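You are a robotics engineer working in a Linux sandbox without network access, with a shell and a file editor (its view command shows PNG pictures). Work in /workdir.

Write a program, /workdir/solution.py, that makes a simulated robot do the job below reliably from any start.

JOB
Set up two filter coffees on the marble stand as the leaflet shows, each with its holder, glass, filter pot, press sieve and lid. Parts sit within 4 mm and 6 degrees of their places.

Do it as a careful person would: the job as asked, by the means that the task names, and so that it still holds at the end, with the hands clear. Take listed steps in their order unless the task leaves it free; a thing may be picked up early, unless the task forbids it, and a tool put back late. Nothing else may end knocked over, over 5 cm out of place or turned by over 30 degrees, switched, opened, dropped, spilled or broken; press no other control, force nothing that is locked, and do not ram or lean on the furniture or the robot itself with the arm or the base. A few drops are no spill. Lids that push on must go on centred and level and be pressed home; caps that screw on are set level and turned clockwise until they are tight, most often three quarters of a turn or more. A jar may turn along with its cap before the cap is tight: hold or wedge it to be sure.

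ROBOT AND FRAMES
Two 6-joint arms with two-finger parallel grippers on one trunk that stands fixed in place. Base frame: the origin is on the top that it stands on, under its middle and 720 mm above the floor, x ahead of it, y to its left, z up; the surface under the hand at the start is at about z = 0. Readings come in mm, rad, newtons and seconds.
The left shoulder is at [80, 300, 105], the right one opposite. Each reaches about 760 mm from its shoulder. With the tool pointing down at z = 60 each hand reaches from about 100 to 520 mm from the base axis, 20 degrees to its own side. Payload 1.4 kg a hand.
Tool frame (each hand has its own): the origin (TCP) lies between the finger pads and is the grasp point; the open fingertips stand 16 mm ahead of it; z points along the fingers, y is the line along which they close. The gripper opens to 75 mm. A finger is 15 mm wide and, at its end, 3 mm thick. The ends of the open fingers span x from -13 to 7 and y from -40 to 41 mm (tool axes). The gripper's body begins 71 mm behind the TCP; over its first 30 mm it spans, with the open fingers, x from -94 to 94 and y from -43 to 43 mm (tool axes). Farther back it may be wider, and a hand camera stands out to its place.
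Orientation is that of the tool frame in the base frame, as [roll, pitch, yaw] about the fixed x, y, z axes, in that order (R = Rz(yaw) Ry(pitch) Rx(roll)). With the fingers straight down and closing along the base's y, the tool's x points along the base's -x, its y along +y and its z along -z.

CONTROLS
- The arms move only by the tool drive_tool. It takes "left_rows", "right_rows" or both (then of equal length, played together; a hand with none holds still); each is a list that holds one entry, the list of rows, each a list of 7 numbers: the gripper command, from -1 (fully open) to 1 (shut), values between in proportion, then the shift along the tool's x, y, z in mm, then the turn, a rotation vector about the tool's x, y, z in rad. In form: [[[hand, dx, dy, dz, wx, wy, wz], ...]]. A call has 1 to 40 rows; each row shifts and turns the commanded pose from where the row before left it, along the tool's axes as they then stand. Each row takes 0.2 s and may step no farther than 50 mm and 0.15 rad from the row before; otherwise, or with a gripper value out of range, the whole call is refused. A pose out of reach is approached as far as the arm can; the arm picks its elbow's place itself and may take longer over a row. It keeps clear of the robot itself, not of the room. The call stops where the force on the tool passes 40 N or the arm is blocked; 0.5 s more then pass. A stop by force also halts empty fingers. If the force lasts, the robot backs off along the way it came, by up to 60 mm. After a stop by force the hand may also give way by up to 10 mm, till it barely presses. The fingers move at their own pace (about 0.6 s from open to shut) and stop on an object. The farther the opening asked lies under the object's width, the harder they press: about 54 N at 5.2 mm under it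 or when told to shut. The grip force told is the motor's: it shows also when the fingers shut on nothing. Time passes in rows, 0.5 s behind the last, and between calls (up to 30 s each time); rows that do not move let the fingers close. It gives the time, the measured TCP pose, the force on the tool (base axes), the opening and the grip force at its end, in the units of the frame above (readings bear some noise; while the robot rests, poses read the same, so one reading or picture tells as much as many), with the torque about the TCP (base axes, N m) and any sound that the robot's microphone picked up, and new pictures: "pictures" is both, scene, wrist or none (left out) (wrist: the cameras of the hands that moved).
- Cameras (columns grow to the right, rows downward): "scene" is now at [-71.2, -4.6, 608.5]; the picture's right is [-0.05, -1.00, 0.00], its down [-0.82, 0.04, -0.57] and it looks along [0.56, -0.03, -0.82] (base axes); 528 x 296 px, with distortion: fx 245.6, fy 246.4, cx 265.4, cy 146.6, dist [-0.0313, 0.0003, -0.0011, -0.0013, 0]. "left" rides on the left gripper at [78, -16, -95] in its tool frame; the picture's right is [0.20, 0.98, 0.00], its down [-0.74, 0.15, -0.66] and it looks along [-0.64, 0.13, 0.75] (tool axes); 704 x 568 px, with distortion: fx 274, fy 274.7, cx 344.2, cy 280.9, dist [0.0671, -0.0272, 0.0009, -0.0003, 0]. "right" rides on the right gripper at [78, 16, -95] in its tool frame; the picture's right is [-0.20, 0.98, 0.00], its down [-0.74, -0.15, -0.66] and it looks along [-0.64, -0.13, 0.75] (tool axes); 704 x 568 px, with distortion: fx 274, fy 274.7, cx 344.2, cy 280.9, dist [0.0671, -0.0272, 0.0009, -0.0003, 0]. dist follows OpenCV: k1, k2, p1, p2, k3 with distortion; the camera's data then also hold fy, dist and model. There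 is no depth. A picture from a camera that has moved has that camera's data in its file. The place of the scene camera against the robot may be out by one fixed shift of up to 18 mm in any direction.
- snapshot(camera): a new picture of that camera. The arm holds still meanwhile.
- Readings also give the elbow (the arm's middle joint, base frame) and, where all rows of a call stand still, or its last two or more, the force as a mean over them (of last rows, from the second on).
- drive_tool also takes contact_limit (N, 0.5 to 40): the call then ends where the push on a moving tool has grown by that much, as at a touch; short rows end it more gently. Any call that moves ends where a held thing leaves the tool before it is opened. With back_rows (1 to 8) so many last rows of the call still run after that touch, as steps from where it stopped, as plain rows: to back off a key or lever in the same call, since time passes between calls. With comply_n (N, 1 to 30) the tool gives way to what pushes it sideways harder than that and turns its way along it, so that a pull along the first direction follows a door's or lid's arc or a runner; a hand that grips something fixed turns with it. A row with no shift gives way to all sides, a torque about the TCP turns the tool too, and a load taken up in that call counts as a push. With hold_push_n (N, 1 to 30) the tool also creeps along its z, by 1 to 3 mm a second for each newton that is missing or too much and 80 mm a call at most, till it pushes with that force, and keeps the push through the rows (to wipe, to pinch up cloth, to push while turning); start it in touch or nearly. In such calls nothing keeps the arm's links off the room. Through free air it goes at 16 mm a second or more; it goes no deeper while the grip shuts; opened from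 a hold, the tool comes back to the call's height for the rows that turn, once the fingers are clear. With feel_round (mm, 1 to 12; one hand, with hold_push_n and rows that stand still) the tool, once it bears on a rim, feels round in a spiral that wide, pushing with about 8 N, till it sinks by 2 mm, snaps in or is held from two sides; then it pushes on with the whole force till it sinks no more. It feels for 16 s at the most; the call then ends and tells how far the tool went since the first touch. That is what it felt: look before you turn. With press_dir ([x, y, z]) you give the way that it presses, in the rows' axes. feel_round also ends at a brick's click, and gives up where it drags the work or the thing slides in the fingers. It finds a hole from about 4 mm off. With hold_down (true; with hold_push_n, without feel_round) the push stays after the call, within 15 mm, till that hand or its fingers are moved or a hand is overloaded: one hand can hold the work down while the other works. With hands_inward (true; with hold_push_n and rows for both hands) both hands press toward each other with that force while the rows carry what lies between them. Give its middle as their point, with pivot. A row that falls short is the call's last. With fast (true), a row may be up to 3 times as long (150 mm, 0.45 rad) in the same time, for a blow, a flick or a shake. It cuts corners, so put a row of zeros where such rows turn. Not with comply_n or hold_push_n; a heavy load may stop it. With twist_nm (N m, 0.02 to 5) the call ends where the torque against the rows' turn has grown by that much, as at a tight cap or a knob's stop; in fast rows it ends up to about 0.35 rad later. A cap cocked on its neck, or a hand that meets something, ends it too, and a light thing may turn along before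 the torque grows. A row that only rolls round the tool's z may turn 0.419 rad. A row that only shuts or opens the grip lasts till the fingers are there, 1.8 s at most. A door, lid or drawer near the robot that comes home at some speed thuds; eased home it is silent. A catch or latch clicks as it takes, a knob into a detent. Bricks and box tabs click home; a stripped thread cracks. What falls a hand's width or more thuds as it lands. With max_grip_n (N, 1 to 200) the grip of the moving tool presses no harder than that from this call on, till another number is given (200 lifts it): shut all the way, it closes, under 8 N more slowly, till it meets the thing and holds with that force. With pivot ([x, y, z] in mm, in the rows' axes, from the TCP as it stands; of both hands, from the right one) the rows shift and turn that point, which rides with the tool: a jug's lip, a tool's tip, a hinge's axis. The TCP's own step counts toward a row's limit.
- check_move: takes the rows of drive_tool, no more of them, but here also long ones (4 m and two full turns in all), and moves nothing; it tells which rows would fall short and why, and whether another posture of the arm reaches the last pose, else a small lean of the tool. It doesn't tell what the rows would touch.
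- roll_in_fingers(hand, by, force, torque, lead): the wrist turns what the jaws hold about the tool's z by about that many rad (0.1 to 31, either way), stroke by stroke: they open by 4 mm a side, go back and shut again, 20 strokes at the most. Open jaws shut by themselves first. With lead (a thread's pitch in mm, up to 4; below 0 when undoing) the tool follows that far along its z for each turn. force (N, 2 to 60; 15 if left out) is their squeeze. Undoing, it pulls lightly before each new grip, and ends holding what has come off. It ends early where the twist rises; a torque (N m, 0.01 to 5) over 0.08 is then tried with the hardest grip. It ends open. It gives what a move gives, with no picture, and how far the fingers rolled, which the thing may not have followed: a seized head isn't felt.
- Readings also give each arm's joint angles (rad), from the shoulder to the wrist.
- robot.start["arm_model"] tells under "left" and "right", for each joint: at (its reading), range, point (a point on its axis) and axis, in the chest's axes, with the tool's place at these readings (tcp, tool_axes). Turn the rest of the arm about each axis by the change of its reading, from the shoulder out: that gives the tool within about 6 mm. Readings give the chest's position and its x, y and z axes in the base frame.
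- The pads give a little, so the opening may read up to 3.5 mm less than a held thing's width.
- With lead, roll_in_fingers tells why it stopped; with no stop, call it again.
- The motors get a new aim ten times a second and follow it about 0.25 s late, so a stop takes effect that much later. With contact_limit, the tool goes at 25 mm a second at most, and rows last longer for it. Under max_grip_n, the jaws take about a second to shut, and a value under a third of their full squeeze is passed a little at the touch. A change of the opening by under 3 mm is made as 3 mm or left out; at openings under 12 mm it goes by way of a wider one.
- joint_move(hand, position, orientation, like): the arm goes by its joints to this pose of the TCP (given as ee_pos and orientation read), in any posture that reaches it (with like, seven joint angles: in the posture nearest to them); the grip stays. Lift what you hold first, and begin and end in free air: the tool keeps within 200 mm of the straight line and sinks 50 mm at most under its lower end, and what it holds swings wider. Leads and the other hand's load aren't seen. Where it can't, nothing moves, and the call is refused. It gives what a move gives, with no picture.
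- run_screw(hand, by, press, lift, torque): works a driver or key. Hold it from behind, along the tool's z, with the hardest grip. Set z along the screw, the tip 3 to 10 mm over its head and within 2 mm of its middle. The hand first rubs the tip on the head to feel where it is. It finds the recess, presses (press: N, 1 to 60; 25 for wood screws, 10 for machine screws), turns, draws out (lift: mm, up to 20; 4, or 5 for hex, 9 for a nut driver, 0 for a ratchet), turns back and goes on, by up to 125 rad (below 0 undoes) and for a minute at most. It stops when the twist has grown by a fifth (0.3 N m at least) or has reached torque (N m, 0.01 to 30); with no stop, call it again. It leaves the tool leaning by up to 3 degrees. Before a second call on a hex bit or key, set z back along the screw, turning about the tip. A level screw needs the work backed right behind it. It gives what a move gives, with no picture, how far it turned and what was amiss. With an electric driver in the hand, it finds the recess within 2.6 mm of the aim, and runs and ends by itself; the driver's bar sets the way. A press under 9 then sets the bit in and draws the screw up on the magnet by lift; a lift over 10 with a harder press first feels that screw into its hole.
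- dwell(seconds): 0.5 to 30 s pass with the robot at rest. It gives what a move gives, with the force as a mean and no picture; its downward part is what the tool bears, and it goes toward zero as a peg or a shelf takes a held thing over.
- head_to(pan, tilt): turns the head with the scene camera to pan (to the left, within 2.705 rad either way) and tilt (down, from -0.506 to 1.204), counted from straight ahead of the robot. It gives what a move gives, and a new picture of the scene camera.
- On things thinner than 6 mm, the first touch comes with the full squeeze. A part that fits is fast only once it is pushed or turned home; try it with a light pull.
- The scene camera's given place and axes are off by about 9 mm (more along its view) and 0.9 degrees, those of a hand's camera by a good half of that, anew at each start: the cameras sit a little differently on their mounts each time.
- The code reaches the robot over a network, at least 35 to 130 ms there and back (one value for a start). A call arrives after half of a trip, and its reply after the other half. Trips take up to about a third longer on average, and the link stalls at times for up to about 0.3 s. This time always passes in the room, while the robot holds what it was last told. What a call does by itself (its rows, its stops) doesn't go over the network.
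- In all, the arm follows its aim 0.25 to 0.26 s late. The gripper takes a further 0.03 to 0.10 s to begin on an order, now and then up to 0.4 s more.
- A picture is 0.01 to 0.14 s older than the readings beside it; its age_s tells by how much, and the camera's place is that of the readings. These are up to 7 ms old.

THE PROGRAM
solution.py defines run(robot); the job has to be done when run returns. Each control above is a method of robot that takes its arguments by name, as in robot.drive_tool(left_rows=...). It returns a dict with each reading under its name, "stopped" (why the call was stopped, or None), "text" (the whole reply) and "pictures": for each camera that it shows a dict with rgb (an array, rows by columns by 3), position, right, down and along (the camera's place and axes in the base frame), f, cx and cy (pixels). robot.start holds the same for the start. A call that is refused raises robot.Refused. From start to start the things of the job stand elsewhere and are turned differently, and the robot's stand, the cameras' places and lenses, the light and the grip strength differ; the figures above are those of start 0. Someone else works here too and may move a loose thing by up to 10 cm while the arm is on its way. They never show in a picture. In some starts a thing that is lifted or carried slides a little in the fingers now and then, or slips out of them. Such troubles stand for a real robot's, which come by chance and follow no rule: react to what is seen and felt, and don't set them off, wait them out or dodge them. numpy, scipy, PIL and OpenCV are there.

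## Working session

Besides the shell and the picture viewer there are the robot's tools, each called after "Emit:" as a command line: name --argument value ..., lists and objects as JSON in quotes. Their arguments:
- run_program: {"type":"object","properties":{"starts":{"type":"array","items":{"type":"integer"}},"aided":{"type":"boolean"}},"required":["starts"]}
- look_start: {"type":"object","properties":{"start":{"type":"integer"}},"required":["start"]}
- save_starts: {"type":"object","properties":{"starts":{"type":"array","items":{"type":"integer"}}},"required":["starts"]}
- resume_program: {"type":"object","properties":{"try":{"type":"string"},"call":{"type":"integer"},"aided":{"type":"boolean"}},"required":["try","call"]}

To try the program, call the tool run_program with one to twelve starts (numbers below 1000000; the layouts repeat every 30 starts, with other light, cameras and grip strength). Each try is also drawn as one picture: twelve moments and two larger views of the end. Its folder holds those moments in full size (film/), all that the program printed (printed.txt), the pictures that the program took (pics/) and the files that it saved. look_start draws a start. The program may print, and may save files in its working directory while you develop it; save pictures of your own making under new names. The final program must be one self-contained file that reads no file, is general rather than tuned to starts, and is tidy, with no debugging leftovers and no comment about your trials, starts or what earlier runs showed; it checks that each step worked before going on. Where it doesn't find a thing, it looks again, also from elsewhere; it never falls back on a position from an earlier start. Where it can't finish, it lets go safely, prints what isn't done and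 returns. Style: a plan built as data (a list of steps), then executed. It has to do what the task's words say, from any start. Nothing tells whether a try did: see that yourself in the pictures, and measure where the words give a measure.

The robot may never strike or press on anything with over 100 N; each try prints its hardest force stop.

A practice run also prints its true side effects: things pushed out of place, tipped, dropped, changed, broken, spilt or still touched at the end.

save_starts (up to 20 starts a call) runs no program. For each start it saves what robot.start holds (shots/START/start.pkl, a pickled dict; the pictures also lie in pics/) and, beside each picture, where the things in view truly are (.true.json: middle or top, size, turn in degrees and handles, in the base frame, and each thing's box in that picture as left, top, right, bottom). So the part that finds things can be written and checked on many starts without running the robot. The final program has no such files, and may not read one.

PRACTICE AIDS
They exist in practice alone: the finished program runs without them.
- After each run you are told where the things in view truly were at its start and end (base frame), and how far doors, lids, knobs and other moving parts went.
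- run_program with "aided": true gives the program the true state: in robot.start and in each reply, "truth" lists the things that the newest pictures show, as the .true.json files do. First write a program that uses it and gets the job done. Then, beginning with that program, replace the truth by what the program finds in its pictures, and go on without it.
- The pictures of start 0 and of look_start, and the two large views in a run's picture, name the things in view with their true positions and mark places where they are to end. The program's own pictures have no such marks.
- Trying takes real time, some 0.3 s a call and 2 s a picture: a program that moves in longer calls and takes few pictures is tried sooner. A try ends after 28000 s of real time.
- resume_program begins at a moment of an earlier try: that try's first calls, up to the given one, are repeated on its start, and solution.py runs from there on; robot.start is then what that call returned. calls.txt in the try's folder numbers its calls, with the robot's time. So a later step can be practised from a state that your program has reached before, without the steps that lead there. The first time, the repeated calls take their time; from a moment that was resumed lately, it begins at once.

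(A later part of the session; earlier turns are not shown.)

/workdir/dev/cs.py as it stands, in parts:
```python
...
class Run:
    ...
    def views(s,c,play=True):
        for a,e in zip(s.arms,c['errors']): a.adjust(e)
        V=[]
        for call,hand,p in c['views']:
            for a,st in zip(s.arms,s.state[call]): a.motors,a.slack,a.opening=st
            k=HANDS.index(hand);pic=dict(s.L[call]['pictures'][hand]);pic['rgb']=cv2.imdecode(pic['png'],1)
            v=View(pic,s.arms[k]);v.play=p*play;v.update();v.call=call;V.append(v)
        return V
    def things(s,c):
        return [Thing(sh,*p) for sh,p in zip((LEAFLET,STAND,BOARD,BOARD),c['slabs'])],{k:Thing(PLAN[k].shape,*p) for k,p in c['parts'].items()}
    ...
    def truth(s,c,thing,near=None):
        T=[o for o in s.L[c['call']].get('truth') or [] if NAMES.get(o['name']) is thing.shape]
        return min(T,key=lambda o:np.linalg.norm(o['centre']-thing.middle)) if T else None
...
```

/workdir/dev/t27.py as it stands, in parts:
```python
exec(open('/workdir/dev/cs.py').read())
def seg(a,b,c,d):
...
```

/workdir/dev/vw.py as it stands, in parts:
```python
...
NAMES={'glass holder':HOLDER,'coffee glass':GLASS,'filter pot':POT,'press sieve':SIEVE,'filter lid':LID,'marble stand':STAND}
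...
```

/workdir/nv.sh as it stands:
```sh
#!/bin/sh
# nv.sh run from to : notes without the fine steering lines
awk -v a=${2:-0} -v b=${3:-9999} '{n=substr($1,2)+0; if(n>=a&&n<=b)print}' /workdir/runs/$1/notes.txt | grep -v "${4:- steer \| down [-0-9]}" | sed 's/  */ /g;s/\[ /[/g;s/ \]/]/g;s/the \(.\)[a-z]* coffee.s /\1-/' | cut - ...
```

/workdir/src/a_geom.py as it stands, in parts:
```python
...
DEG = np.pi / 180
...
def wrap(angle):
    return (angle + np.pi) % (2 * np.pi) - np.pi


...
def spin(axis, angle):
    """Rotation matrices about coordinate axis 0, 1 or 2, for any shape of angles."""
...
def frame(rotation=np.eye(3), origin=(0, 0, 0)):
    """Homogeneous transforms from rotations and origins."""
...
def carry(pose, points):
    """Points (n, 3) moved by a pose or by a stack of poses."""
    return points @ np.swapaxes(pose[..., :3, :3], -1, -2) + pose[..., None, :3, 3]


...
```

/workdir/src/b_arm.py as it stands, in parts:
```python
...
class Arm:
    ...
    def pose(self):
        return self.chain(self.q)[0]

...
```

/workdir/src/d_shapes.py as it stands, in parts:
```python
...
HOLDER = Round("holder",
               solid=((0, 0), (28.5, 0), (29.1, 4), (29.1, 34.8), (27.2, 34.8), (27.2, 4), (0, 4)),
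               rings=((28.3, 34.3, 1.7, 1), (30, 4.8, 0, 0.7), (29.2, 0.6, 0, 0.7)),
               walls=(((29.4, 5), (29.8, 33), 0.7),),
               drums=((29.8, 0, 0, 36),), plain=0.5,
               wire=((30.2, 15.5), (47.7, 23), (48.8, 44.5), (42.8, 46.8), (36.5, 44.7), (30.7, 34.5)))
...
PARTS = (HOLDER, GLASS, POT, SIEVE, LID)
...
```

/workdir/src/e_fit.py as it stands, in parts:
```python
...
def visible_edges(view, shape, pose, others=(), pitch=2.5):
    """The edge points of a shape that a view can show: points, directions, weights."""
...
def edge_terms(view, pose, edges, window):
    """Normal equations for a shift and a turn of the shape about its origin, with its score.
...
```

View /workdir/v/a.png

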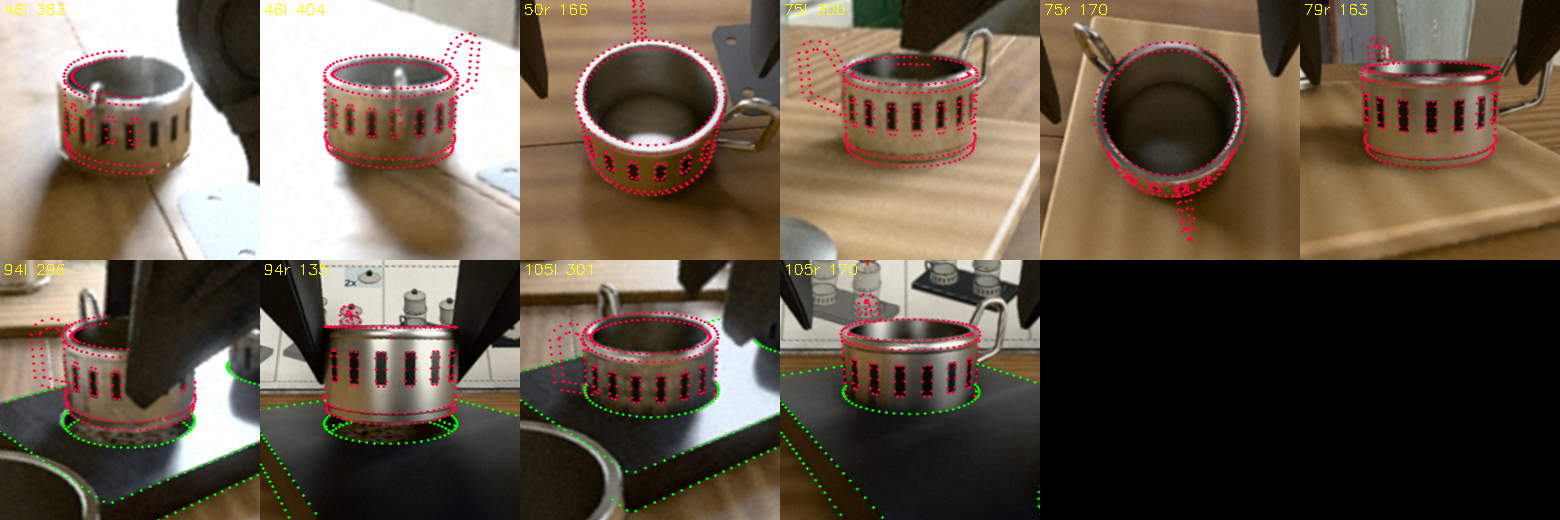

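```bash
cd /workdir; cat > dev/t30.py <<'E'
exec(open('/workdir/dev/cs.py').read())
for name in sys.argv[1:]:
    R=Run(name);print(name)
    for c in R.C:
        if c['step'] is None or c['step']>1 or c['kind'] not in('sight','gauge','placed','locate') or c['step'] not in c['parts']: continue
        V=R.views(c);slabs,parts=R.things(c);th=parts[c['step']];others=[*slabs,*[p for p in parts.values() if p is not th]]
        def ev(p):
            f=t=0
            for v in V:
                e=visible_edges(v,HOLDER,p,others,2.5);k=e[0][:,0]>31.5;e=[x[k] for x in e]
                if len(e[0]): a,b=edge_terms(v,p,e,1)[2:];f+=a;t+=b
            return f,t
        E=np.array([ev(th.pose@frame(spin(2,a*DEG))) for a in range(0,360,20)]);s=E[:,0]-0.5*E[:,1];k=1+s[1:].argmax()
        T=R.truth(c,th);dy=wrap(np.arctan2(th.pose[1,0],th.pose[0,0])-T['yaw']*DEG)/DEG if T else np.nan
        print(f"  {c['call']:3d} {c['kind']:7s} n{len(V)} dyaw {dy:5.0f} own {s[0]:6.1f} ({E[0,0]/max(E[0,1],1):.2f} of {E[0,1]:.0f})  other {s[k]:6.1f} ({E[k,0]/max(E[k,1],1):.2f}) at {k*20}", '<<<' if s[k]>s[0] else '')
E
export OMP_NUM_THREADS=1; (python dev/t30.py 013_start9 013_start3 013_start5 > /tmp/a.txt &  python dev/t30.py 013_start6 013_start7 013_start19 > /tmp/b.txt; wait); cat /tmp/a.txt /tmp/b.txt
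```

```text
013_start9
   16 sight   n1 dyaw    -1 own   14.3 (0.77 of 53)  other  -11.4 (0.19) at 100 
   17 sight   n1 dyaw    -1 own   13.8 (0.76 of 53)  other   -7.6 (0.34) at 80 
   25 gauge   n2 dyaw    -1 own   15.9 (0.80 of 53)  other   -4.2 (0.26) at 60 
   28 gauge   n2 dyaw    -1 own   12.4 (0.73 of 53)  other    0.7 (0.51) at 220 
   39 placed  n2 dyaw    -1 own    9.2 (0.60 of 90)  other  -31.5 (0.19) at 340 
   46 locate  n2 dyaw   119 own  -18.6 (0.10 of 47)  other  -11.2 (0.40) at 240 <<<
   49 sight   n1 dyaw   120 own  -22.0 (0.00 of 44)  other   12.5 (0.74) at 240 <<<
   50 sight   n1 dyaw   120 own  -21.0 (0.00 of 42)  other   10.4 (0.70) at 240 <<<
   54 sight   n1 dyaw   120 own  -25.8 (0.01 of 53)  other   11.4 (0.71) at 240 <<<
   55 sight   n1 dyaw   119 own  -25.7 (0.01 of 53)  other   11.5 (0.73) at 240 <<<
   64 gauge   n2 dyaw   139 own  -47.9 (0.05 of 106)  other   11.4 (0.73) at 220 <<<
   75 sight   n2 dyaw   138 own  -46.2 (0.06 of 106)  other    2.4 (0.53) at 220 <<<
   78 sight   n1 dyaw   139 own  -10.2 (0.19 of 33)  other    5.2 (0.60) at 220 <<<
   79 sight   n1 dyaw   138 own   -7.7 (0.25 of 31)  other    6.2 (0.71) at 220 <<<
   90 gauge   n2 dyaw    99 own  -30.7 (0.12 of 81)  other    4.8 (0.64) at 260 <<<
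   94 gauge   n2 dyaw    99 own  -23.8 (0.21 of 82)  other    6.4 (0.69) at 260 <<<
  105 placed  n2 dyaw    98 own  -32.8 (0.11 of 85)  other   16.1 (0.69) at 260 <<<
013_start3
   16 sight   n1 dyaw    -1 own    8.8 (0.67 of 53)  other  -14.9 (0.18) at 160 
   17 sight   n1 dyaw    -0 own    9.6 (0.68 of 52)  other  -12.2 (0.01) at 260 
   25 gauge   n2 dyaw    -2 own   18.9 (0.68 of 105)  other    0.0 (0.00) at 260 
   28 gauge   n2 dyaw    -2 own   19.3 (0.68 of 105)  other    0.0 (0.00) at 260 
   40 placed  n2 dyaw    -1 own   11.2 (0.61 of 105)  other  -27.3 (0.07) at 260 
   42 sight   n1 dyaw    -2 own    5.8 (0.66 of 36)  other  -13.0 (0.25) at 180 
   43 sight   n1 dyaw    -1 own    5.3 (0.66 of 33)  other   -9.9 (0.31) at 180 
   51 gauge   n2 dyaw    -1 own   20.1 (0.74 of 84)  other   -2.1 (0.39) at 300 
   54 gauge   n2 dyaw    -1 own   21.8 (0.76 of 84)  other   -3.8 (0.44) at 340 
   65 placed  n2 dyaw    -1 own   12.9 (0.65 of 87)  other  -24.2 (0.24) at 100 
013_start5
   16 sight   n1 dyaw     1 own   18.0 (0.93 of 42)  other  -16.7 (0.18) at 200 
   17 sight   n1 dyaw     1 own   14.0 (0.83 of 42)  other  -10.6 (0.11) at 80 
   26 gauge   n2 dyaw     0 own   17.4 (0.69 of 91)  other    0.0 (0.00) at 80 
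   30 gauge   n2 dyaw     1 own   10.6 (0.62 of 91)  other    0.0 (0.00) at 80 
   43 placed  n2 dyaw     1 own   21.3 (0.72 of 95)  other  -17.3 (0.31) at 280 
   45 sight   n1 dyaw    -0 own   -5.1 (0.41 of 54)  other  -12.5 (0.12) at 160 
   46 sight   n1 dyaw    -1 own    8.0 (0.65 of 54)  other   -6.1 (0.30) at 200 
   55 gauge   n2 dyaw     1 own   20.5 (0.69 of 106)  other    0.0 (0.00) at 120 
   58 gauge   n2 dyaw    -0 own   19.3 (0.68 of 106)  other    0.0 (0.00) at 120 
   70 placed  n2 dyaw     1 own    9.8 (0.59 of 107)  other  -13.5 (0.08) at 140 
013_start6
   25 locate  n6 dyaw     2 own   36.3 (0.61 of 318)  other  -98.2 (0.19) at 20 
   29 sight   n1 dyaw     3 own    4.6 (0.59 of 53)  other  -11.6 (0.15) at 180 
   30 sight   n1 dyaw     3 own    4.7 (0.59 of 54)  other    0.4 (0.51) at 120 
   38 gauge   n2 dyaw     2 own   16.2 (0.77 of 60)  other   -3.5 (0.28) at 240 
   41 gauge   n2 dyaw     2 own   14.5 (0.75 of 58)  other   -5.5 (0.26) at 220 
   56 placed  n2 dyaw     2 own   18.5 (0.67 of 106)  other  -29.7 (0.15) at 120 
   58 sight   n1 dyaw     2 own   10.8 (0.70 of 53)  other  -13.8 (0.21) at 180 
   59 sight   n1 dyaw     1 own   12.0 (0.73 of 53)  other   -8.4 (0.14) at 220 
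   69 gauge   n2 dyaw     2 own   24.0 (0.77 of 88)  other  -11.2 (0.20) at 60 
   72 gauge   n2 dyaw     2 own   24.5 (0.78 of 88)  other  -10.2 (0.21) at 60 
   84 placed  n2 dyaw     2 own   22.9 (0.76 of 89)  other  -30.5 (0.18) at 80 
013_start7
   16 sight   n1 dyaw    -1 own    9.1 (0.67 of 54)  other   -9.7 (0.32) at 80 
   17 sight   n1 dyaw    -1 own    3.9 (0.57 of 54)  other   -7.7 (0.27) at 220 
   26 gauge   n2 dyaw    -1 own   15.9 (0.68 of 90)  other    0.0 (0.50) at 120 
   29 gauge   n2 dyaw    -1 own   16.3 (0.67 of 96)  other   -0.5 (0.49) at 120 
   40 placed  n2 dyaw    -1 own   22.8 (0.73 of 101)  other  -21.3 (0.30) at 20 
   42 sight   n1 dyaw    -1 own    6.8 (0.69 of 36)  other  -13.6 (0.11) at 40 
   43 sight   n1 dyaw    -1 own    7.3 (0.72 of 33)  other  -11.1 (0.17) at 300 
   51 gauge   n2 dyaw    -1 own   13.9 (0.66 of 84)  other   -4.1 (0.33) at 320 
   54 gauge   n2 dyaw    -1 own   12.3 (0.65 of 84)  other   -3.0 (0.46) at 200 
   69 placed  n2 dyaw    -1 own   22.1 (0.76 of 86)  other  -15.6 (0.30) at 280 
013_start19
   44 sight   n1 dyaw     3 own    6.6 (0.62 of 53)  other  -11.6 (0.17) at 180 
   45 sight   n1 dyaw     3 own    7.7 (0.65 of 53)  other  -11.8 (0.17) at 200 
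   52 sight   n1 dyaw     2 own   10.8 (0.71 of 52)  other   -9.6 (0.29) at 200 
   53 sight   n1 dyaw     2 own    4.7 (0.59 of 52)  other  -10.5 (0.00) at 260 
   62 gauge   n2 dyaw     2 own   23.8 (0.73 of 105)  other    0.0 (0.00) at 120 
   65 gauge   n2 dyaw     2 own   22.3 (0.71 of 105)  other    0.0 (0.00) at 120 
   82 gauge   n2 dyaw     2 own    8.2 (0.58 of 105)  other    1.1 (0.64) at 140 
   92 sight   n2 dyaw     2 own    7.5 (0.57 of 105)  other  -17.0 (0.34) at 20 
   95 sight   n1 dyaw     1 own    6.7 (0.63 of 53)  other  -15.2 (0.04) at 160 
   96 sight   n1 dyaw    -0 own   11.7 (0.72 of 53)  other  -14.1 (0.09) at 200 
  107 gauge   n2 dyaw     2 own   15.3 (0.71 of 73)  other    0.6 (0.79) at 100 
  110 gauge   n2 dyaw     2 own   13.4 (0.68 of 75)  other    0.2 (0.60) at 100 
  123 gauge   n2 dyaw     1 own   16.5 (0.71 of 79)  other    0.6 (0.80) at 100 
  126 gauge   n2 dyaw     1 own   15.8 (0.71 of 75)  other    0.2 (0.62) at 100 
  140 gauge   n2 dyaw     2 own   15.1 (0.69 of 79)  other    0.5 (0.77) at 100 
  143 gauge   n2 dyaw     2 own   17.5 (0.73 of 75)  other    0.6 (0.79) at 100 
  155 gauge   n2 dyaw     0 own   11.7 (0.72 of 53)  other    0.5 (0.73) at 100 
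  165 sight   n2 dyaw     2 own    7.2 (0.64 of 53)  other  -11.1 (0.26) at 240 
  175 locate  n6 dyaw    -2 own    0.4 (0.50 of 300)  other -112.9 (0.11) at 160 
  176 sight   n1 dyaw    -1 own   -1.9 (0.46 of 54)  other  -12.8 (0.13) at 160 
  177 sight   n1 dyaw    -0 own    2.3 (0.54 of 54)  other   -7.6 (0.26) at 180 
  185 gauge   n2 dyaw     1 own   13.5 (0.75 of 54)  other   -1.8 (0.48) at 160 
  188 gauge   n2 dyaw     1 own   11.4 (0.71 of 54)  other   -4.1 (0.13) at 100 
  201 gauge   n2 dyaw     1 own   11.6 (0.72 of 54)  other    0.3 (0.80) at 240 
  212 sight   n2 dyaw    -0 own   -3.8 (0.43 of 54)  other   -7.7 (0.27) at 140 
```

```bash
cd /workdir; ./nv.sh 013_start9 232 250 zzz; ./nv.sh 013_start9 49 54 zzz; ./nv.sh 013_start9 345 500 | cut -c1-150; echo; grep -n '!!' runs/013_start3/notes.txt; cat runs/013_start9/printed.txt
```

```text
[232] fit | pot 0.84 [-0.6 -1. -0.4] | stand 0.86 [-0.1 -0.2 0.] | holder 0.72 [0.1 -0.2 -0.] | glass 0.46 [0.2 0.5 0.]
[232] placed 0.15 [-0.46 0.18 -0.16 0.11 -0.2 34.67] below [0.38, 0.21]
[232] l-sieve try 1
[232] plan 0.36 right lean 20 tilt 0 direct
[235] sight sieve 0.73 moved [-1.68 2.18 -0.34] tilt 0.0
[236] sight sieve 0.78 moved [0.09 -0.81 0.01] tilt 0.1
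[239] steer [1.68 -1.22 -3.72 -0.98 -0.42 -0.12]
[240] !! the right hand has met something
[242] l-sieve try 2
[242] plan 0.28 right lean 20 tilt 0 direct
[244] sight sieve 0.76 moved [0.96 0.27 -0.] tilt 0.0
[245] sight sieve 0.78 moved [-0.66 -0.4 -0.01] tilt 0.1
[248] !! the right hand has met something
[250] l-sieve try 3
[250] plan 0.23 left lean 10 tilt 0 stopover [320. 60. 10.] [0. 0. 1.]
[49] sight holder 0.67 moved [4.39 2.87 -0.86] tilt 0.0
[50] sight holder 0.68 moved [-0.1 0.17 0.21] tilt 0.0
[53] !! a move was cut short: out of reach
[53] r-holder try 4
[53] plan 0.44 right lean 10 tilt 0 direct
[53] !! the right arm finds no free way
[53] r-holder try 5
[53] plan 0.33 right lean -10 tilt 0 stopover [240. -480. 10.] [0. 0. 1.]
[54] sight holder 0.65 moved [0.24 1.35 -0.23] tilt 0.1
[345] fit | sieve 0.64 [0.7 0.2 -0.] | stand 0.83 [-0.1 -0.2 0.] | holder 0.78 [-0. -0. 0.] | glass 0.46 [0.1 0. -0.] | pot 0.83 [0.9 0.3 -0.]
[345] placed 0.38 [1.26 1.58 0.27 0.47 -1.97 20.] below [0.42, 0.15, 0.21]
[345] l-lid try 1
[345] plan 0.82 left lean 40 tilt 15 direct
[348] sight lid 0.82 moved [-0.77 -1.24 0.54] tilt 15.0
[349] sight lid 0.82 moved [0.35 -0.09 0.39] tilt 14.9
[353] gripped 15.0 17.6 miss [-0.81 3.12 -2.04]
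[357] fit | lid 0.69 [-1.5 -0.3 -0.3] | stand 0.84 [-0. -0.4 -0.] | holder 0.81 [0.2 -0.9 0.] | glass 0.53 [0.8 -0.1 0.] | pot 0.83 [1. 0.2 -0.1]
[357] gauge 0.69 slid [0.02 -1.56 0.35 -0.13 0.67 0.33]
[361] fit | lid 0.70 [1.6 0.8 -0.4] | stand 0.85 [0. -0.2 -0.] | holder 0.78 [-0. -0.1 0.] | glass 0.53 [-0. -0. 0.] | pot 0.79 [-0.1 -0.2 -0.]
[361] gauge 0.70 slid [0.76 1.65 -0.16 -0.08 -0.27 0.09]
[373] lowered to 0.1
[376] fit | lid 0.73 [-0.4 0.4 -0.5] | stand 0.85 [0. 0.3 -0.] | holder 0.79 [0.1 0.1 0.] | glass 0.55 [0.3 -0.7 -0.] | pot 0.71 [-0.3 -1.1 0.]
[376] placed 0.31 [1.14 -0.49 0.13 -0.26 -1.21 -165.73] below [0.24, 0.42, 0.59]
[376] r-lid try 1
[376] plan 0.82 right lean 30 tilt 1 direct
[379] sight lid 0.84 moved [0.53 -1.17 0.29] tilt 0.0
[380] sight lid 0.83 moved [-0.01 -0.66 0.05] tilt 0.0
[385] gripped 14.6 16.2 miss [-2.19 -0.23 -1.54]
[389] fit | lid 0.70 [-1.5 -1.6 0.7] | stand 0.81 [-0.3 0.3 0.] | holder 0.70 [0. 0.2 -0.] | glass 0.46 [0.2 -0.1 -0.] | pot 0.85 [0.5 -0.1 -0.]
[389] gauge 0.70 slid [1.46 -0.67 -1.66 0.42 0.42 -0.3]
[392] fit | lid 0.73 [-0.1 0. -0.4] | stand 0.82 [0.1 0.1 0.] | holder 0.71 [-0. 0. -0.] | glass 0.48 [0.1 -0. -0.] | pot 0.82 [0.1 0.1 -0.]
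[392] gauge 0.73 slid [0.23 0.06 0.3 0.03 0.21 -0.02]
[404] lowered to -0.9
[407] fit | lid 0.70 [-1.1 -0.8 -0.6] | stand 0.81 [-0.4 0. 0.] | holder 0.72 [-0.2 0.2 0.] | glass 0.50 [0.4 0.4 0.] | pot 0.78 [1.1 -0. 0.]
[407] placed 0.49 [1.85 0.04 -0.31 0.25 0.49 49.73] below [0.48, 0.43, 0.59]
[413] fit | lid 0.75 [0.9 -0.3 -0.2] | stand 0.82 [1. -0. 0.1] | holder 0.82 [0.7 -0. 0.] | glass 0.57 [0.9 -0.1 -0.1] | pot 0.69 [0.6 -0.1 0.]
[413] placed 0.31 [1.31 -0.27 -0.09 0.72 -0.4 -165.76] below [0.19, 0.42, 0.53]
[413] fit | lid 0.69 [0.4 0.7 -0.] | stand 0.81 [0.3 0. 0.] | holder 0.71 [-0.1 -0. -0.] | glass 0.60 [0.4 0.3 0.] | pot 0.67 [0.7 0.4 0.]
[413] placed 0.63 [2.21 0.99 -0.13 0.32 0.41 49.71] below [0.41, 0.49, 0.77]

98:[121] !! the right coffee's glass is not where it was
107:[150] !! the right hand has met something
118:[162] !! the right coffee's glass can't be put down as it is held
The right coffee's holder is not where it was.
A move was cut short: out of reach.
The right arm finds no free way.
The right hand has met something.
The right hand has met something.
Both filter coffees are set up.
calls 414 pics 132 wall 1559 robot 1354 cpu 115
```

```bash
cd /workdir; ./nv.sh 013_start5 70 | grep -v " fit " | cut -c1-130
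```

```text
[70] placed 0.23 [0.69 0.12 -0.28 0.4 0.65 0.46] below []
[70] l-glass try 1
[70] plan 0.36 left lean 110 tilt 86 stopover [204.4 11.56 23.94] [-0.61 -0.79 0.07]
[73] sight glass 0.63 moved [-0.48 -1.5 -0.34] tilt 85.8
[74] sight glass 0.65 moved [0.13 0.3 0.19] tilt 85.8
[79] gripped 56.7 20.6 miss [0.68 -0.04 2.99]
[84] gauge 0.65 slid [-0.37 0.11 0.44 -0. -0.06 -0.13]
[91] lowered to -0.0
[96] sight glass 0.61 moved [-0.13 -0.69 -0.69] tilt 86.1
[96] l-glass try 2
[96] plan 0.66 right lean -40 tilt 86 direct
[98] sight glass 0.74 moved [0.84 1.17 1.22] tilt 85.6
[99] sight glass 0.79 moved [0.4 -0.24 0.04] tilt 85.6
[103] gripped 55.6 18.6 miss [-0.7 0.34 2.23]
[108] gauge 0.70 slid [-0.81 1. -1.48 -0.35 -0.83 -0.4]
[111] gauge 0.67 slid [-0.28 0.3 -0.39 -0.24 -0.27 -0.24]
[128] lowered to -0.3
[131] placed 0.49 [0.53 -1.45 0.99 0.27 -0.09 5.03] below [0.29]
[131] r-glass try 1
[131] plan 0.39 right lean 90 tilt 85 stopover [235.6 -451.56 23.94] [0.61 0.79 0.07]
[134] sight glass 0.43 moved [-0.15 0.59 -1.06] tilt 85.8
[135] sight glass 0.47 moved [0.08 -0.1 0.12] tilt 85.7
[139] gripped 56.9 19.8 miss [0.26 0.47 1.57]
[143] gauge 0.45 slid [0.96 0.47 1.6 -0.42 -2.4 0.61]
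[143] gauge 0.45 slid [1.04 0.76 1.53 -0.08 -2.37 0.87]
[150] lowered to 1.2
[155] sight glass 0.46 moved [0.88 -0.78 0.07] tilt 85.7
[155] r-glass try 2
[155] plan 0.67 right lean 60 tilt 86 direct
[157] sight glass 0.58 moved [0.74 -0.02 -0.13] tilt 85.7
[158] sight glass 0.38 moved [-0.43 0.7 0.02] tilt 85.8
[158] !! r-glass is not where it was
[159] r-glass try 3
[167] found r-glass 0.53 [260.64 -420.4 26.53] tilt 86
[167] r-glass try 4
[167] plan 0.35 right lean 90 tilt 86 stopover [363.19 -367.54 23.94] [-0.58 -0.81 0.07]
[170] sight glass 0.39 moved [1.4 0.33 0.32] tilt 85.8
[170] !! r-glass is not where it was
[171] r-glass try 5
[179] found r-glass 0.54 [260.46 -420.48 26.53] tilt 86
[179] r-glass try 6
[179] plan 0.30 right lean 60 tilt 86 direct
[182] sight glass 0.60 moved [1.35 0.78 0.42] tilt 85.7
[183] sight glass 0.39 moved [0.6 -0.3 -0.03] tilt 85.8
[183] !! r-glass is not where it was
[184] r-glass try 7
[192] found r-glass 0.52 [261.94 -421.4 26.11] tilt 85
[192] r-glass try 8
[192] plan 0.27 right lean -80 tilt 85 stopover [279.89 -539.37 23.94] [-1. -0.02 0.07]
[195] sight glass 0.51 moved [-1.12 0.27 0.74] tilt 85.8
[196] sight glass 0.56 moved [0.53 0.72 0.1] tilt 85.7
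[201] gripped 56.7 19.2 miss [1.06 -0.36 1.07]
[206] gauge 0.61 slid [-0.26 0.6 -1.49 -0.1 -0.09 -0.69]
[213] lowered to 0.8
[218] sight glass 0.53 moved [0.4 0.21 0.32] tilt 85.6
[218] r-glass try 9
[218] plan 0.61 right lean 40 tilt 86 direct
[221] sight glass 0.64 moved [-1.69 0.69 -0.2] tilt 85.7
[222] sight glass 0.65 moved [0.17 -0.14 0.16] tilt 85.6
[228] gripped 56.7 19.5 miss [-0.48 3.06 -1.88]
[230] !! a move was cut short: stopped in row 11 (right hand): the held thing left the tool; the commanded pose is now the measure
[232] r-glass try 10
[254] found r-glass 0.51 [266.86 -517.22 28.79] tilt 85
[254] r-glass try 11
[254] plan 0.61 right lean 40 tilt 85 direct
[258] sight glass 0.62 moved [-1.16 1.37 -1.83] tilt 85.7
[259] sight glass 0.62 moved [0.46 -0.05 0.11] tilt 85.7
[265] !! the right hand has met something
[266] r-glass try 12
[266] plan 0.31 right lean -40 tilt 86 stopover [320. -460. 0.] [0. 0. 1.]
[267] sight glass 0.69 moved [1.13 -0.07 0.08] tilt 85.7
[268] sight glass 0.70 moved [0.67 -0.67 0.08] tilt 85.6
[272] gripped 56.4 19.4 miss [0.41 -0.66 1.14]
[276] gauge 0.68 slid [-0.85 -0.27 -0.7 0.05 -0.19 0.04]
[283] lowered to 0.7
[286] sight glass 0.59 moved [-0.29 1.67 0.06] tilt 0.1
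```

```bash
cd /workdir; ./nv.sh 013_start6 | grep -v " sight \| gripped \| gauge " | cut -c1-170 | awk 'NR>12' | cut -c1-165 | head -110
```

```text
[15] plan 0.55 right lean 50 tilt 1 direct
[16] !! l-holder is not where it was
[17] l-holder try 2
[25] found l-holder 0.70 [215.56 197.25 30.69] tilt 1
[25] l-holder try 3
[25] plan 0.54 left lean 50 tilt 1 direct
[38] fit | holder 0.75 [-3.2 6.2 0.5] | stand 0.88 [-1.3 0.9 0.1]
[41] fit | holder 0.77 [-0.2 0.3 -0.1] | stand 0.85 [-0.5 0.1 0.1]
[53] lowered to -0.4
[56] fit | holder 0.77 [0.6 0.5 0.1] | stand 0.87 [0.3 -0.3 0.]
[56] placed 0.14 [0.24 0.58 0.21 0.36 -0.02 0.33] below []
[56] r-holder try 1
[56] plan 0.37 right lean 10 tilt 20 direct
[69] fit | holder 0.77 [-0.6 1.9 -1.3] | stand 0.75 [0.2 -0.2 0.]
[72] fit | holder 0.78 [-0.5 -0.2 -0.4] | stand 0.71 [0.6 0. 0.]
[81] lowered to 1.6
[84] fit | holder 0.82 [0.4 -0.3 -1.6] | stand 0.77 [0.3 -0.2 0.]
[84] placed 0.26 [0.82 0.05 0.53 0.23 0.19 -0.29] below []
[84] l-glass try 1
[84] plan 0.92 left lean 20 tilt 0 direct
[95] fit | glass 0.58 [0. 1.7 -0.] | stand 0.83 [-0.1 0.2 -0.] | holder 0.81 [-0.4 -0.2 0.1]
[98] fit | glass 0.59 [0.3 0.5 -0.1] | stand 0.84 [-0.3 0.1 0.] | holder 0.79 [-0.3 0.1 0.]
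[114] lowered to -0.6
[117] fit | glass 0.68 [-0.4 1.8 -2.7] | stand 0.84 [-0.2 0.1 0.] | holder 0.77 [-0. 0. -0.]
[117] placed 0.08 [-0.23 -0.12 -0.24 0.01 -0.18 135.28] below [0.08]
[117] r-glass try 1
[117] plan 0.92 right lean 20 tilt 1 direct
[128] fit | glass 0.61 [-0.6 0.3 -0.8] | stand 0.87 [-0.4 -0.6 0.1] | holder 0.78 [-0.1 -0.5 0.]
[131] fit | glass 0.61 [-0.1 -0.3 0.] | stand 0.87 [-0.2 -0.2 0.1] | holder 0.78 [-0.3 -0.1 0.]
[147] lowered to -0.3
[150] fit | glass 0.75 [-0.6 1. -1.2] | stand 0.88 [-0. -0.2 0.1] | holder 0.75 [-0.4 -0.2 -0.]
[150] placed 0.32 [1.33 0.84 -0.82 0.94 -0.69 20.13] below [0.21]
[150] l-pot try 1
[150] plan 0.93 left lean 30 tilt 1 direct
[161] fit | pot 0.77 [-0.1 1.1 -0.6] | stand 0.79 [0.6 0.6 0.1] | holder 0.80 [0.6 0.2 0.] | glass 0.71 [0.4 0.3 -0.1]
[165] fit | pot 0.75 [0.4 0.5 -0.] | stand 0.81 [0.1 0.2 0.] | holder 0.80 [0.1 0.3 -0.] | glass 0.67 [0.2 0.2 -0.]
[174] lowered to -0.4
[177] fit | pot 0.83 [-0.9 1.2 -2.5] | stand 0.78 [0.4 0.2 0.] | holder 0.78 [0.3 0. 0.] | glass 0.53 [0.1 -0.3 -0.]
[177] placed 0.34 [-1.25 0.16 -0.35 0.45 -0.48 150.21] below [0.08, 0.23]
[177] r-pot try 1
[177] plan 0.93 right lean 30 tilt 1 direct
[188] fit | pot 0.75 [0.2 0.4 -0.1] | stand 0.82 [-0. -0.6 0.] | holder 0.84 [-0.3 -0.8 0.1] | glass 0.76 [-0.9 -0.9 -0.1]
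[192] fit | pot 0.74 [-0.5 0.2 -0.4] | stand 0.83 [-0.2 -0.6 0.] | holder 0.84 [-0.3 -0.7 0.] | glass 0.74 [-0.1 -0.7 -0.]
[204] lowered to -0.6
[207] fit | pot 0.73 [-0. -1. -0.1] | stand 0.81 [-0.1 -0.2 0.] | holder 0.84 [0.2 -0.2 0.] | glass 0.62 [0.6 -0.2 -0.]
[207] placed 0.55 [0.89 -1.85 -0.33 0.35 -0.1 34.85] below [0.25, 0.28]
[207] l-sieve try 1
[207] plan 0.42 right lean 20 tilt 0 direct
[219] fit | sieve 0.68 [-1.8 -1.1 2.2] | stand 0.77 [0.2 -0.6 0.] | holder 0.77 [0.1 -0.2 0.] | glass 0.49 [0.2 -0. 0.] | pot 0.84 [-0.3 -0.4 -0.]
[222] fit | sieve 0.76 [0.1 -0.9 -0.3] | stand 0.78 [-0. 0. 0.] | holder 0.77 [-0.1 0.1 0.] | glass 0.51 [-0.1 0.1 0.] | pot 0.81 [-0.1 -0. -0.]
[238] lowered to -0.5
[241] fit | sieve 0.68 [0.1 0.9 -0.2] | stand 0.80 [-0.5 -0.4 0.] | holder 0.79 [-0.4 -0.3 0.] | glass 0.50 [1. 0.3 0.] | pot 0.84 [1.7 0.9 -0.]
[241] placed 0.27 [0.11 1.25 0.57 1.64 0.99 -129.66] below [0.1, 0.31, 0.39]
[241] r-sieve try 1
[241] plan 0.41 right lean 20 tilt 0 direct
[253] fit | sieve 0.68 [-1. -1.5 0.5] | stand 0.78 [0. 0. 0.1] | holder 0.81 [0.1 0.2 0.] | glass 0.55 [0.4 -0.5 -0.] | pot 0.82 [0.2 0. -0.]
[256] fit | sieve 0.73 [0.3 -0.1 -0.5] | stand 0.78 [0. 0.1 0.] | holder 0.83 [0.1 0. 0.] | glass 0.55 [0.2 -0.2 -0.] | pot 0.80 [0.1 0. -0.]
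[274] lowered to -0.7
[277] fit | sieve 0.66 [-0.4 -1.3 -0.4] | stand 0.76 [-0.2 -0.2 0.1] | holder 0.80 [-0.1 -0.1 0.] | glass 0.49 [0.1 0. -0.] | pot 0.82 [1.4 0.7 -0.]
[277] placed 0.58 [1.93 -1.71 -0.32 -1.46 0.18 129.29] below [0.32, 0.53, 0.77]
[277] l-lid try 1
[277] plan 0.83 right lean 30 tilt 0 direct
[291] fit | lid 0.65 [-3.7 -2.9 2.] | stand 0.76 [0.5 0.2 -0.] | holder 0.79 [0.5 0.2 0.] | glass 0.61 [0.6 0.2 -0.] | pot 0.80 [0.8 0.5 0.]
[294] fit | lid 0.67 [-0.1 -0.2 0.3] | stand 0.77 [0.4 0.1 -0.] | holder 0.79 [0.3 0.1 0.] | glass 0.58 [0.5 0.2 -0.] | pot 0.77 [0.4 0.2 0.]
[303] lowered to 0.6
[306] fit | lid 0.68 [0.3 -1.2 -1.3] | stand 0.76 [0.6 0.3 0.] | holder 0.82 [0.5 0.3 0.] | glass 0.59 [0.3 0.2 0.] | pot 0.68 [-0.6 -1.1 -0.]
[306] placed 0.20 [-0.83 -0.1 0.16 -0.02 0.38 -119.98] below [0.08, 0.27, 0.15]
[306] r-lid try 1
[306] plan 0.78 left lean 50 tilt 13 direct
[318] fit | lid 0.63 [0.2 3.3 0.8] | stand 0.82 [-0. 0.5 0.] | holder 0.83 [0. 0.7 0.] | glass 0.52 [-0.5 0.4 -0.] | pot 0.82 [-0.6 0.6 -0.]
[323] fit | lid 0.56 [-0.2 0.6 -1.1] | stand 0.83 [-0.3 0.3 0.] | holder 0.83 [-0.2 0.3 0.] | glass 0.57 [-0.5 0.3 0.] | pot 0.78 [-0.2 0.2 0.]
[323] fit | lid 0.56 [-0.3 0.7 -1.1] | stand 0.83 [-0.2 0.2 0.] | holder 0.83 [-0.2 0.2 -0.] | glass 0.57 [-0.2 0.1 0.] | pot 0.78 [-0.2 0.2 0.]
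[335] lowered to -1.0
[338] fit | lid 0.66 [-0.2 1.1 -0.4] | stand 0.80 [-0.2 0.3 0.] | holder 0.84 [-0.3 0.1 0.] | glass 0.62 [0.1 0.4 -0.] | pot 0.71 [0.4 -0.2 0.]
[338] placed 0.70 [2.04 -2.02 -0.37 -0.69 0.2 44.87] below [0.35, 0.48, 0.88]
[344] fit | lid 0.63 [1.3 -0.3 0.1] | stand 0.83 [0.4 0.2 0.1] | holder 0.79 [1.1 -0.2 -0.1] | glass 0.65 [0.9 -0.2 -0.] | pot 0.65 [1. -0.3 -0.]
[344] placed 0.13 [0.16 -0.54 -0.02 -0.07 0.17 -120.17] below [0.13, 0.36, 0.06]
[344] fit | lid 0.65 [1. -0.3 -0.5] | stand 0.83 [0.2 0.1 -0.] | holder 0.79 [0.1 -0.1 0.1] | glass 0.67 [0.9 -0.2 -0.1] | pot 0.65 [0.6 -0.4 -0.]
[344] placed 0.92 [2.8 -2.49 -0.46 -0.26 -0.52 44.78] below [0.32, 0.68, 1.06]
[344] !! r-lid is not exactly in its place
[344] r-pot try 2
[344] plan 0.70 left lean 40 tilt 0 direct
[352] !! the left arm finds no free way
[352] r-pot try 3
[352] !! the left arm finds no free way
[352] r-pot try 4
[352] !! the left arm finds no free way
[352] r-pot try 5
[352] !! the left arm finds no free way
[352] r-pot try 6
[352] !! the left arm finds no free way
[352] r-pot try 7
[352] !! the left arm finds no free way
[352] r-pot try 8
[352] !! the left arm finds no free way
[352] r-pot try 9
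[352] !! the left arm finds no free way
[352] r-pot try 10
[352] !! the left arm finds no free way
[352] r-pot try 11
[352] !! the left arm finds no free way
[352] r-pot try 12
[352] !! the left arm finds no free way
[352] !! the left arm finds no free way
[352] !! the left arm finds no free way
[369] lowered to 84.5
```

```bash
cd /workdir; ./nv.sh 013_start6 256 278 zzz | cut -c1-150; ./nv.sh 013_start6 323 339 zzz | cut -c1-150; cat > dev/t31.py <<'E'
exec(open('/workdir/dev/cs.py').read())
# truth offsets of seated parts (base axes) at each picture with truth, against the true stand
R=Run(sys.argv[1]);last={}
for i,d in enumerate(R.L):
    T=d.get('truth') or []
    st=[o for o in T if o['name']=='marble stand']
    if not st or not d['pictures']: continue
    S=frame(spin(2,st[0]['yaw']*DEG),np.array(st[0]['centre']))
    out=[]
    for x in (-56,56):
        p=carry(S,np.array([[x,0,0.]]))[0]
        for o in sorted(T,key=lambda o:o['centre'][2]):
            sh=NAMES.get(o['name'])
            if sh in PARTS:
                c=np.array(o['centre'],float)
                if sh is HOLDER: c-=9.8*spin(2,o['yaw']*DEG)[:,0]
                z=dict(holder=32,glass=52,pot=113,sieve=123,lid=151)[sh.name]
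                if np.linalg.norm((c-p)[:2])<10 and abs(c[2]-z)<4:
                    k=(x,sh.name);v=np.r_[(c-p)[:2],c[2]-z,o['tilt']]
                    if k not in last or np.abs(last[k]-v).max()>0.7: out.append(f"{'-+'[x>0]}{sh.name} {np.round(v,1)}");last[k]=v
    if out: print(i,' | '.join(out))
print(st or '', T[:2])
E
python dev/t31.py 013_start6
```

```text
[256] fit | sieve 0.73 [0.3 -0.1 -0.5] | stand 0.78 [0. 0.1 0.] | holder 0.83 [0.1 0. 0.] | glass 0.55 [0.2 -0.2 -0.] | pot 0.80 [0.1 0. -0.]
[256] gauge 0.73 slid [-0.06 -0.26 0.53 0.09 0.01 -0.03]
[257] steer [-0.14 -0.85 1.55 0.21 -0.25 0.]
[258] steer [-0.08 -0.83 0.38 0.08 -0.01 0.]
[259] steer [-0.08 -0.83 0.48 0.08 -0.01 0.]
[260] steer [0.42 -0.62 -0.35 0.01 0.09 0.05]
[261] steer [0.34 -0.65 -0.25 0.01 0.09 0.05]
[262] down 36.0 [0.7 -0.15 -0.32 0.07 -0.01 0.08] F [0.7, 1.0, -0.2]
[263] down 33.5 [0.28 1.51 0.41 -0.07 -0.25 0.1] F [-4.9, -1.0, -3.8]
[264] down 31.0 [-0.54 1.09 -0.74 -0.16 -0.09 0.1] F [0.4, 0.4, 0.1]
[265] down 26.0 [-0.87 0.68 -0.09 -0.08 -0.24 0.14] F [1.5, 0.8, 0.8]
[266] down 21.0 [-0.16 1.08 0.55 -0.02 -0.36 0.15] F [1.9, -0.1, 0.2]
[267] down 16.0 [0.55 0.77 0.53 -0.1 -0.27 0.14] F [2.9, 0.1, 1.2]
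[268] down 11.0 [0.73 0.4 0.11 -0.15 -0.17 0.08] F [5.2, 2.2, 2.6]
[269] down 6.0 [1.1 0.55 1.45 -0.1 -0.33 0.18] F [1.3, 0.5, 0.5]
[270] down 1.0 [0.34 -0.21 -0.39 -0.19 -0.19 0.18] F [1.7, 0.3, 0.3]
[271] down -4.0 [-0.79 -0.75 -3.55 -0.31 0.07 0.19] F [2.3, 0.9, 3.1]
[272] down -9.0 [-1.91 -1.33 -8.4 -0.6 0.62 0.18] F [1.9, 0.4, 4.2]
[273] down -14.0 [-2.5 -1.64 -13.29 -0.98 1.34 0.18] F [0.0, 0.3, 5.3]
[274] lowered to -0.7
[277] fit | sieve 0.66 [-0.4 -1.3 -0.4] | stand 0.76 [-0.2 -0.2 0.1] | holder 0.80 [-0.1 -0.1 0.] | glass 0.49 [0.1 0. -0.] | pot 0.82 [1.4 0.7 -0.]
[277] placed 0.58 [1.93 -1.71 -0.32 -1.46 0.18 129.29] below [0.32, 0.53, 0.77]
[277] l-lid try 1
[277] plan 0.83 right lean 30 tilt 0 direct
[323] fit | lid 0.56 [-0.2 0.6 -1.1] | stand 0.83 [-0.3 0.3 0.] | holder 0.83 [-0.2 0.3 0.] | glass 0.57 [-0.5 0.3 0.] | pot 0.78 [-0.2 0.2 0.]
[323] gauge 0.56 slid [1.19 -0.08 0.24 -0.06 0.19 0.07]
[323] fit | lid 0.56 [-0.3 0.7 -1.1] | stand 0.83 [-0.2 0.2 0.] | holder 0.83 [-0.2 0.2 -0.] | glass 0.57 [-0.2 0.1 0.] | pot 0.78 [-0.2 0.2 0.]
[323] gauge 0.56 slid [1.33 -0.19 0.11 -0.06 0.23 0.08]
[324] steer [2.52 1.18 -0.81 -0.13 -0.04 -0.14]
[325] steer [3.3 1.56 -0.72 0.06 -0.15 0.08]
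[326] steer [0.72 0.15 -0. 0.14 -0.2 -0.05]
[327] steer [0.68 0.01 -2.45 0.13 0.05 0.14]
[328] steer [-0.85 -1.51 -2.05 0.05 0.03 -0.11]
[329] down 7.0 [-1.2 -0.75 1.89 -0.09 0.01 -0.17] F [0.2, 1.0, 0.0]
[330] down 4.5 [-1.13 0.08 -1.55 0.21 0.16 0.08] F [3.5, -4.1, 1.9]
[331] down 2.0 [-1.06 0.03 0.79 -0.07 -0.09 0.1] F [-0.2, 0.0, -0.3]
[332] down -3.0 [-1.03 1.02 -2.76 0.58 0.49 0.05] F [0.6, -0.6, 1.4]
[333] down -8.0 [-1.48 2.08 -7.42 1.03 0.79 0.18] F [1.1, -0.5, 2.4]
[334] down -13.0 [-2.06 3.42 -12. 1.76 1.23 0.23] F [0.5, -1.7, 3.0]
[335] lowered to -1.0
[338] fit | lid 0.66 [-0.2 1.1 -0.4] | stand 0.80 [-0.2 0.3 0.] | holder 0.84 [-0.3 0.1 0.] | glass 0.62 [0.1 0.4 -0.] | pot 0.71 [0.4 -0.2 0.]
[338] placed 0.70 [2.04 -2.02 -0.37 -0.69 0.2 44.87] below [0.35, 0.48, 0.88]
56 -holder [-0.5  0.1  0.   0. ]
84 +holder [ 1.5 -0.1  0.   0. ]
117 -glass [-1.  -0.1  0.   0. ]
150 +holder [ 0.5 -0.1  0.   0. ] | +glass [0.  0.1 0.  0. ]
177 -glass [-0.  -0.1  0.   0. ] | -pot [-1.  -0.1  0.   0. ]
207 +glass [ 1.  -0.9  0.   0. ] | +pot [ 1.  -1.9  0.   0. ]
241 -holder [0.5 0.1 0.  0. ] | -glass [1.  0.9 0.  0. ] | -pot [1.  1.9 0.  0. ] | -sieve [1.  0.9 0.  0. ]
277 +holder [ 1.5 -0.1  0.   0. ] | +pot [ 3.  -0.9  0.   0. ] | +sieve [ 1.  -0.9  0.   0. ]
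306 -pot [-0.  -0.1  0.   0. ] | -sieve [-0.  -0.1  0.   0. ] | -lid [-0.  -0.1  0.   0. ]
338 +glass [ 2.  -0.9  0.   0. ] | +pot [ 3.  -1.9  0.   0. ] | +sieve [ 2.  -1.9  0.   0. ] | +lid [ 2.  -1.9  0.   0. ]
[{'name': 'marble stand', 'centre': [354.0, -98.0, 9.0], 'size': [220.0, 110.0, 17.0], 'yaw': -29.0, 'tilt': 0, 'foot_top_z': [0.0, 17.0]}] [{'name': 'marble stand', 'centre': [354.0, -98.0, 9.0], 'size': [220.0, 110.0, 17.0], 'yaw': -29.0, 'tilt': 0, 'foot_top_z': [0.0, 17.0]}, {'name': 'glass holder', 'centre': [297.0, -66.0, 32.0], 'size': [79.0, 59.0, 48.0], 'yaw': 151.0, 'tilt': 0, 'foot_top_z': [8.0, 56.0]}]
```

```bash
cd /workdir; ./nv.sh 013_start19 0 145 | cut -c1-150; cat dev/t19.py
```

```text
[13] slabs 0.76 0.55 0.57 matches 1228
[13] found l-sieve 0.55 [330.69 256.71 21.66] tilt 23
[13] found r-holder 0.57 [295.91 -504.33 28.87] tilt 17
[13] found l-glass 0.55 [453.47 233.83 48.92] tilt 1
[13] found r-glass 0.42 [413.4 -458.67 51.72] tilt 1
[13] found r-lid 0.64 [253.7 -346.45 26.02] tilt 1
[13] found l-pot 0.68 [329.04 75.66 37.99] tilt 1
[13] found l-lid 0.73 [236.08 64.89 24.42] tilt 1
[13] found l-holder 0.64 [143.59 52.27 23.35] tilt 12
[13] found r-pot 0.66 [474.98 -303.31 38.37] tilt 2
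[15] l-holder try 1
[43] found r-sieve 0.58 [354.27 -305.07 25.29] tilt 0
[43] l-holder try 2
[43] plan 0.48 left lean 40 tilt 12 direct
[44] sight holder 0.61 moved [1.34 -3.68 1.68] tilt 11.3
[45] sight holder 0.66 moved [-1.06 1.57 1.18] tilt 11.5
[48] !! the left hand has met something
[49] l-holder try 3
[49] plan 0.47 right lean 0 tilt 12 direct
[52] sight holder 0.77 moved [-1.13 1.02 -0.03] tilt 12.4
[53] sight holder 0.72 moved [-0.52 1.04 0.1] tilt 12.8
[58] gripped 57.8 15.6 miss [-0.34 0.29 2.36]
[62] fit | holder 0.64 [-1.9 -2.2 -2.8] | stand 0.79 [0.3 0.4 0.1]
[62] gauge 0.64 slid [2.42 -1.52 2.76 0.3 0.58 0.88]
[65] fit | holder 0.65 [-0.1 -0.2 0.3] | stand 0.77 [-0.1 0.5 0.1]
[65] gauge 0.65 slid [0.14 -0.15 -0.28 -0.15 -0.33 0.22]
[74] lowered to 6.2
[74] !! l-holder did not go down into its seat
[76] l-holder try 4
[82] gauge 0.58 slid [0.03 0.54 -3.22 0.03 -0.9 0.07]
[82] gauge 0.59 slid [0.33 0.51 -3.27 0.14 -0.87 0.03]
[89] lowered to 1.4
[92] sight holder 0.60 moved [-0.86 -0.73 0.32] tilt 0.1
[92] l-holder try 5
[92] plan 0.49 right lean 40 tilt 0 direct
[95] sight holder 0.67 moved [0. -3.12 -0.21] tilt 0.1
[96] sight holder 0.72 moved [1.03 -0.09 -0.02] tilt 0.0
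[102] gripped 58.5 16.6 miss [0.76 -0.34 1.56]
[107] fit | holder 0.70 [-3.5 -1.7 -2.4] | stand 0.80 [1.5 1.1 0.]
[107] gauge 0.70 slid [3.89 -2.36 -0.09 -0.39 -0.48 -1.39]
[110] fit | holder 0.70 [0.3 -0.3 -0.] | stand 0.82 [0.5 0.5 0.1]
[110] gauge 0.70 slid [-0.26 -0.2 0.23 0.14 0.43 0.17]
[117] lowered to 6.7
[117] !! l-holder did not go down into its seat
[119] l-holder try 6
[123] fit | holder 0.71 [-0.2 0.3 -0.4] | stand 0.82 [0.1 -0.6 0.1]
[123] gauge 0.71 slid [0.49 0.23 0.15 0.04 -0.44 -0.01]
[126] fit | holder 0.71 [0.1 -0.2 0.5] | stand 0.81 [0.4 0.1 0.1]
[126] gauge 0.71 slid [-0.43 -0.13 -0.34 -0.07 0.1 -0.13]
[134] lowered to 7.0
[134] !! l-holder did not go down into its seat
[136] l-holder try 7
[140] fit | holder 0.71 [0.2 -0. -0.3] | stand 0.82 [-0.1 -0.3 0.1]
[140] gauge 0.71 slid [0.07 0.04 0.32 0.01 -0.22 0.04]
[143] fit | holder 0.71 [0.1 -0.1 0.4] | stand 0.82 [0.1 0.3 0.1]
[143] gauge 0.71 slid [-0.3 -0.07 -0.22 -0.01 0.24 -0.1]
exec(open('/workdir/dev/cs.py').read())
ES=np.r_[[1/DEG]*6,1,1,1,[1/DEG]*3,1,1,1,1/DEG,1/DEG]
R=Run(sys.argv[1]);c0=R.C[0];V=R.views(c0);slabs,_=R.things(c0);arms=R.arms
W=[]
for c in R.C[1:]:
    for v in R.views(c,False):
        if all(u.arm is not v.arm or joint_travel(u.motors,v.motors)>60 for u in W): W.append(v)
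W=W[:36];before=[v.pose for v in W];e0=np.array([a.errors for a in arms])
A=V+W
for band,w in ((0.04,(8,2,8)),(0.015,(3,1,8))):
    P=match_views(A,band);align(A,np.geomspace(*w),pairs=P,arms=arms,play=0.08*DEG)
align(A,np.geomspace(3,0.9,8),slabs[1:],[LYING_FLAT]*3,P,arms,play=0.2*DEG)
print(e0*ES,'\n',np.array([a.errors for a in arms])*ES,[round(s.score,2) for s in slabs])
print('play sd survey',np.array([v.play for v in V]).std(0)/DEG,'work',np.array([v.play for v in W]).std(0)/DEG)
def spot(p): return carry(p,np.array([[0,0,180.]]))[0]
for a in arms:
    own=[(v,b) for v,b in zip(W,before) if v.arm is a]
    d0=np.array([spot(v.pose)-spot(b) for v,b in own]);d1=np.array([spot(v.pose)-spot(a.chain(a.true_joints(v.motors))[0]@a.mount) for v,b in own])
    print(a.hand,len(own),'old cal: mean',d0.mean(0),'sd',d0.std(0),'max',np.abs(d0).max(0),' new cal sd',d1.std(0),'max',np.abs(d1).max(0))
pickle.dump([(v.call,v.arm.hand,v.motors,v.play,v.pose) for v in A],open(f'runs/{R.name}/big.pkl','wb'))
```

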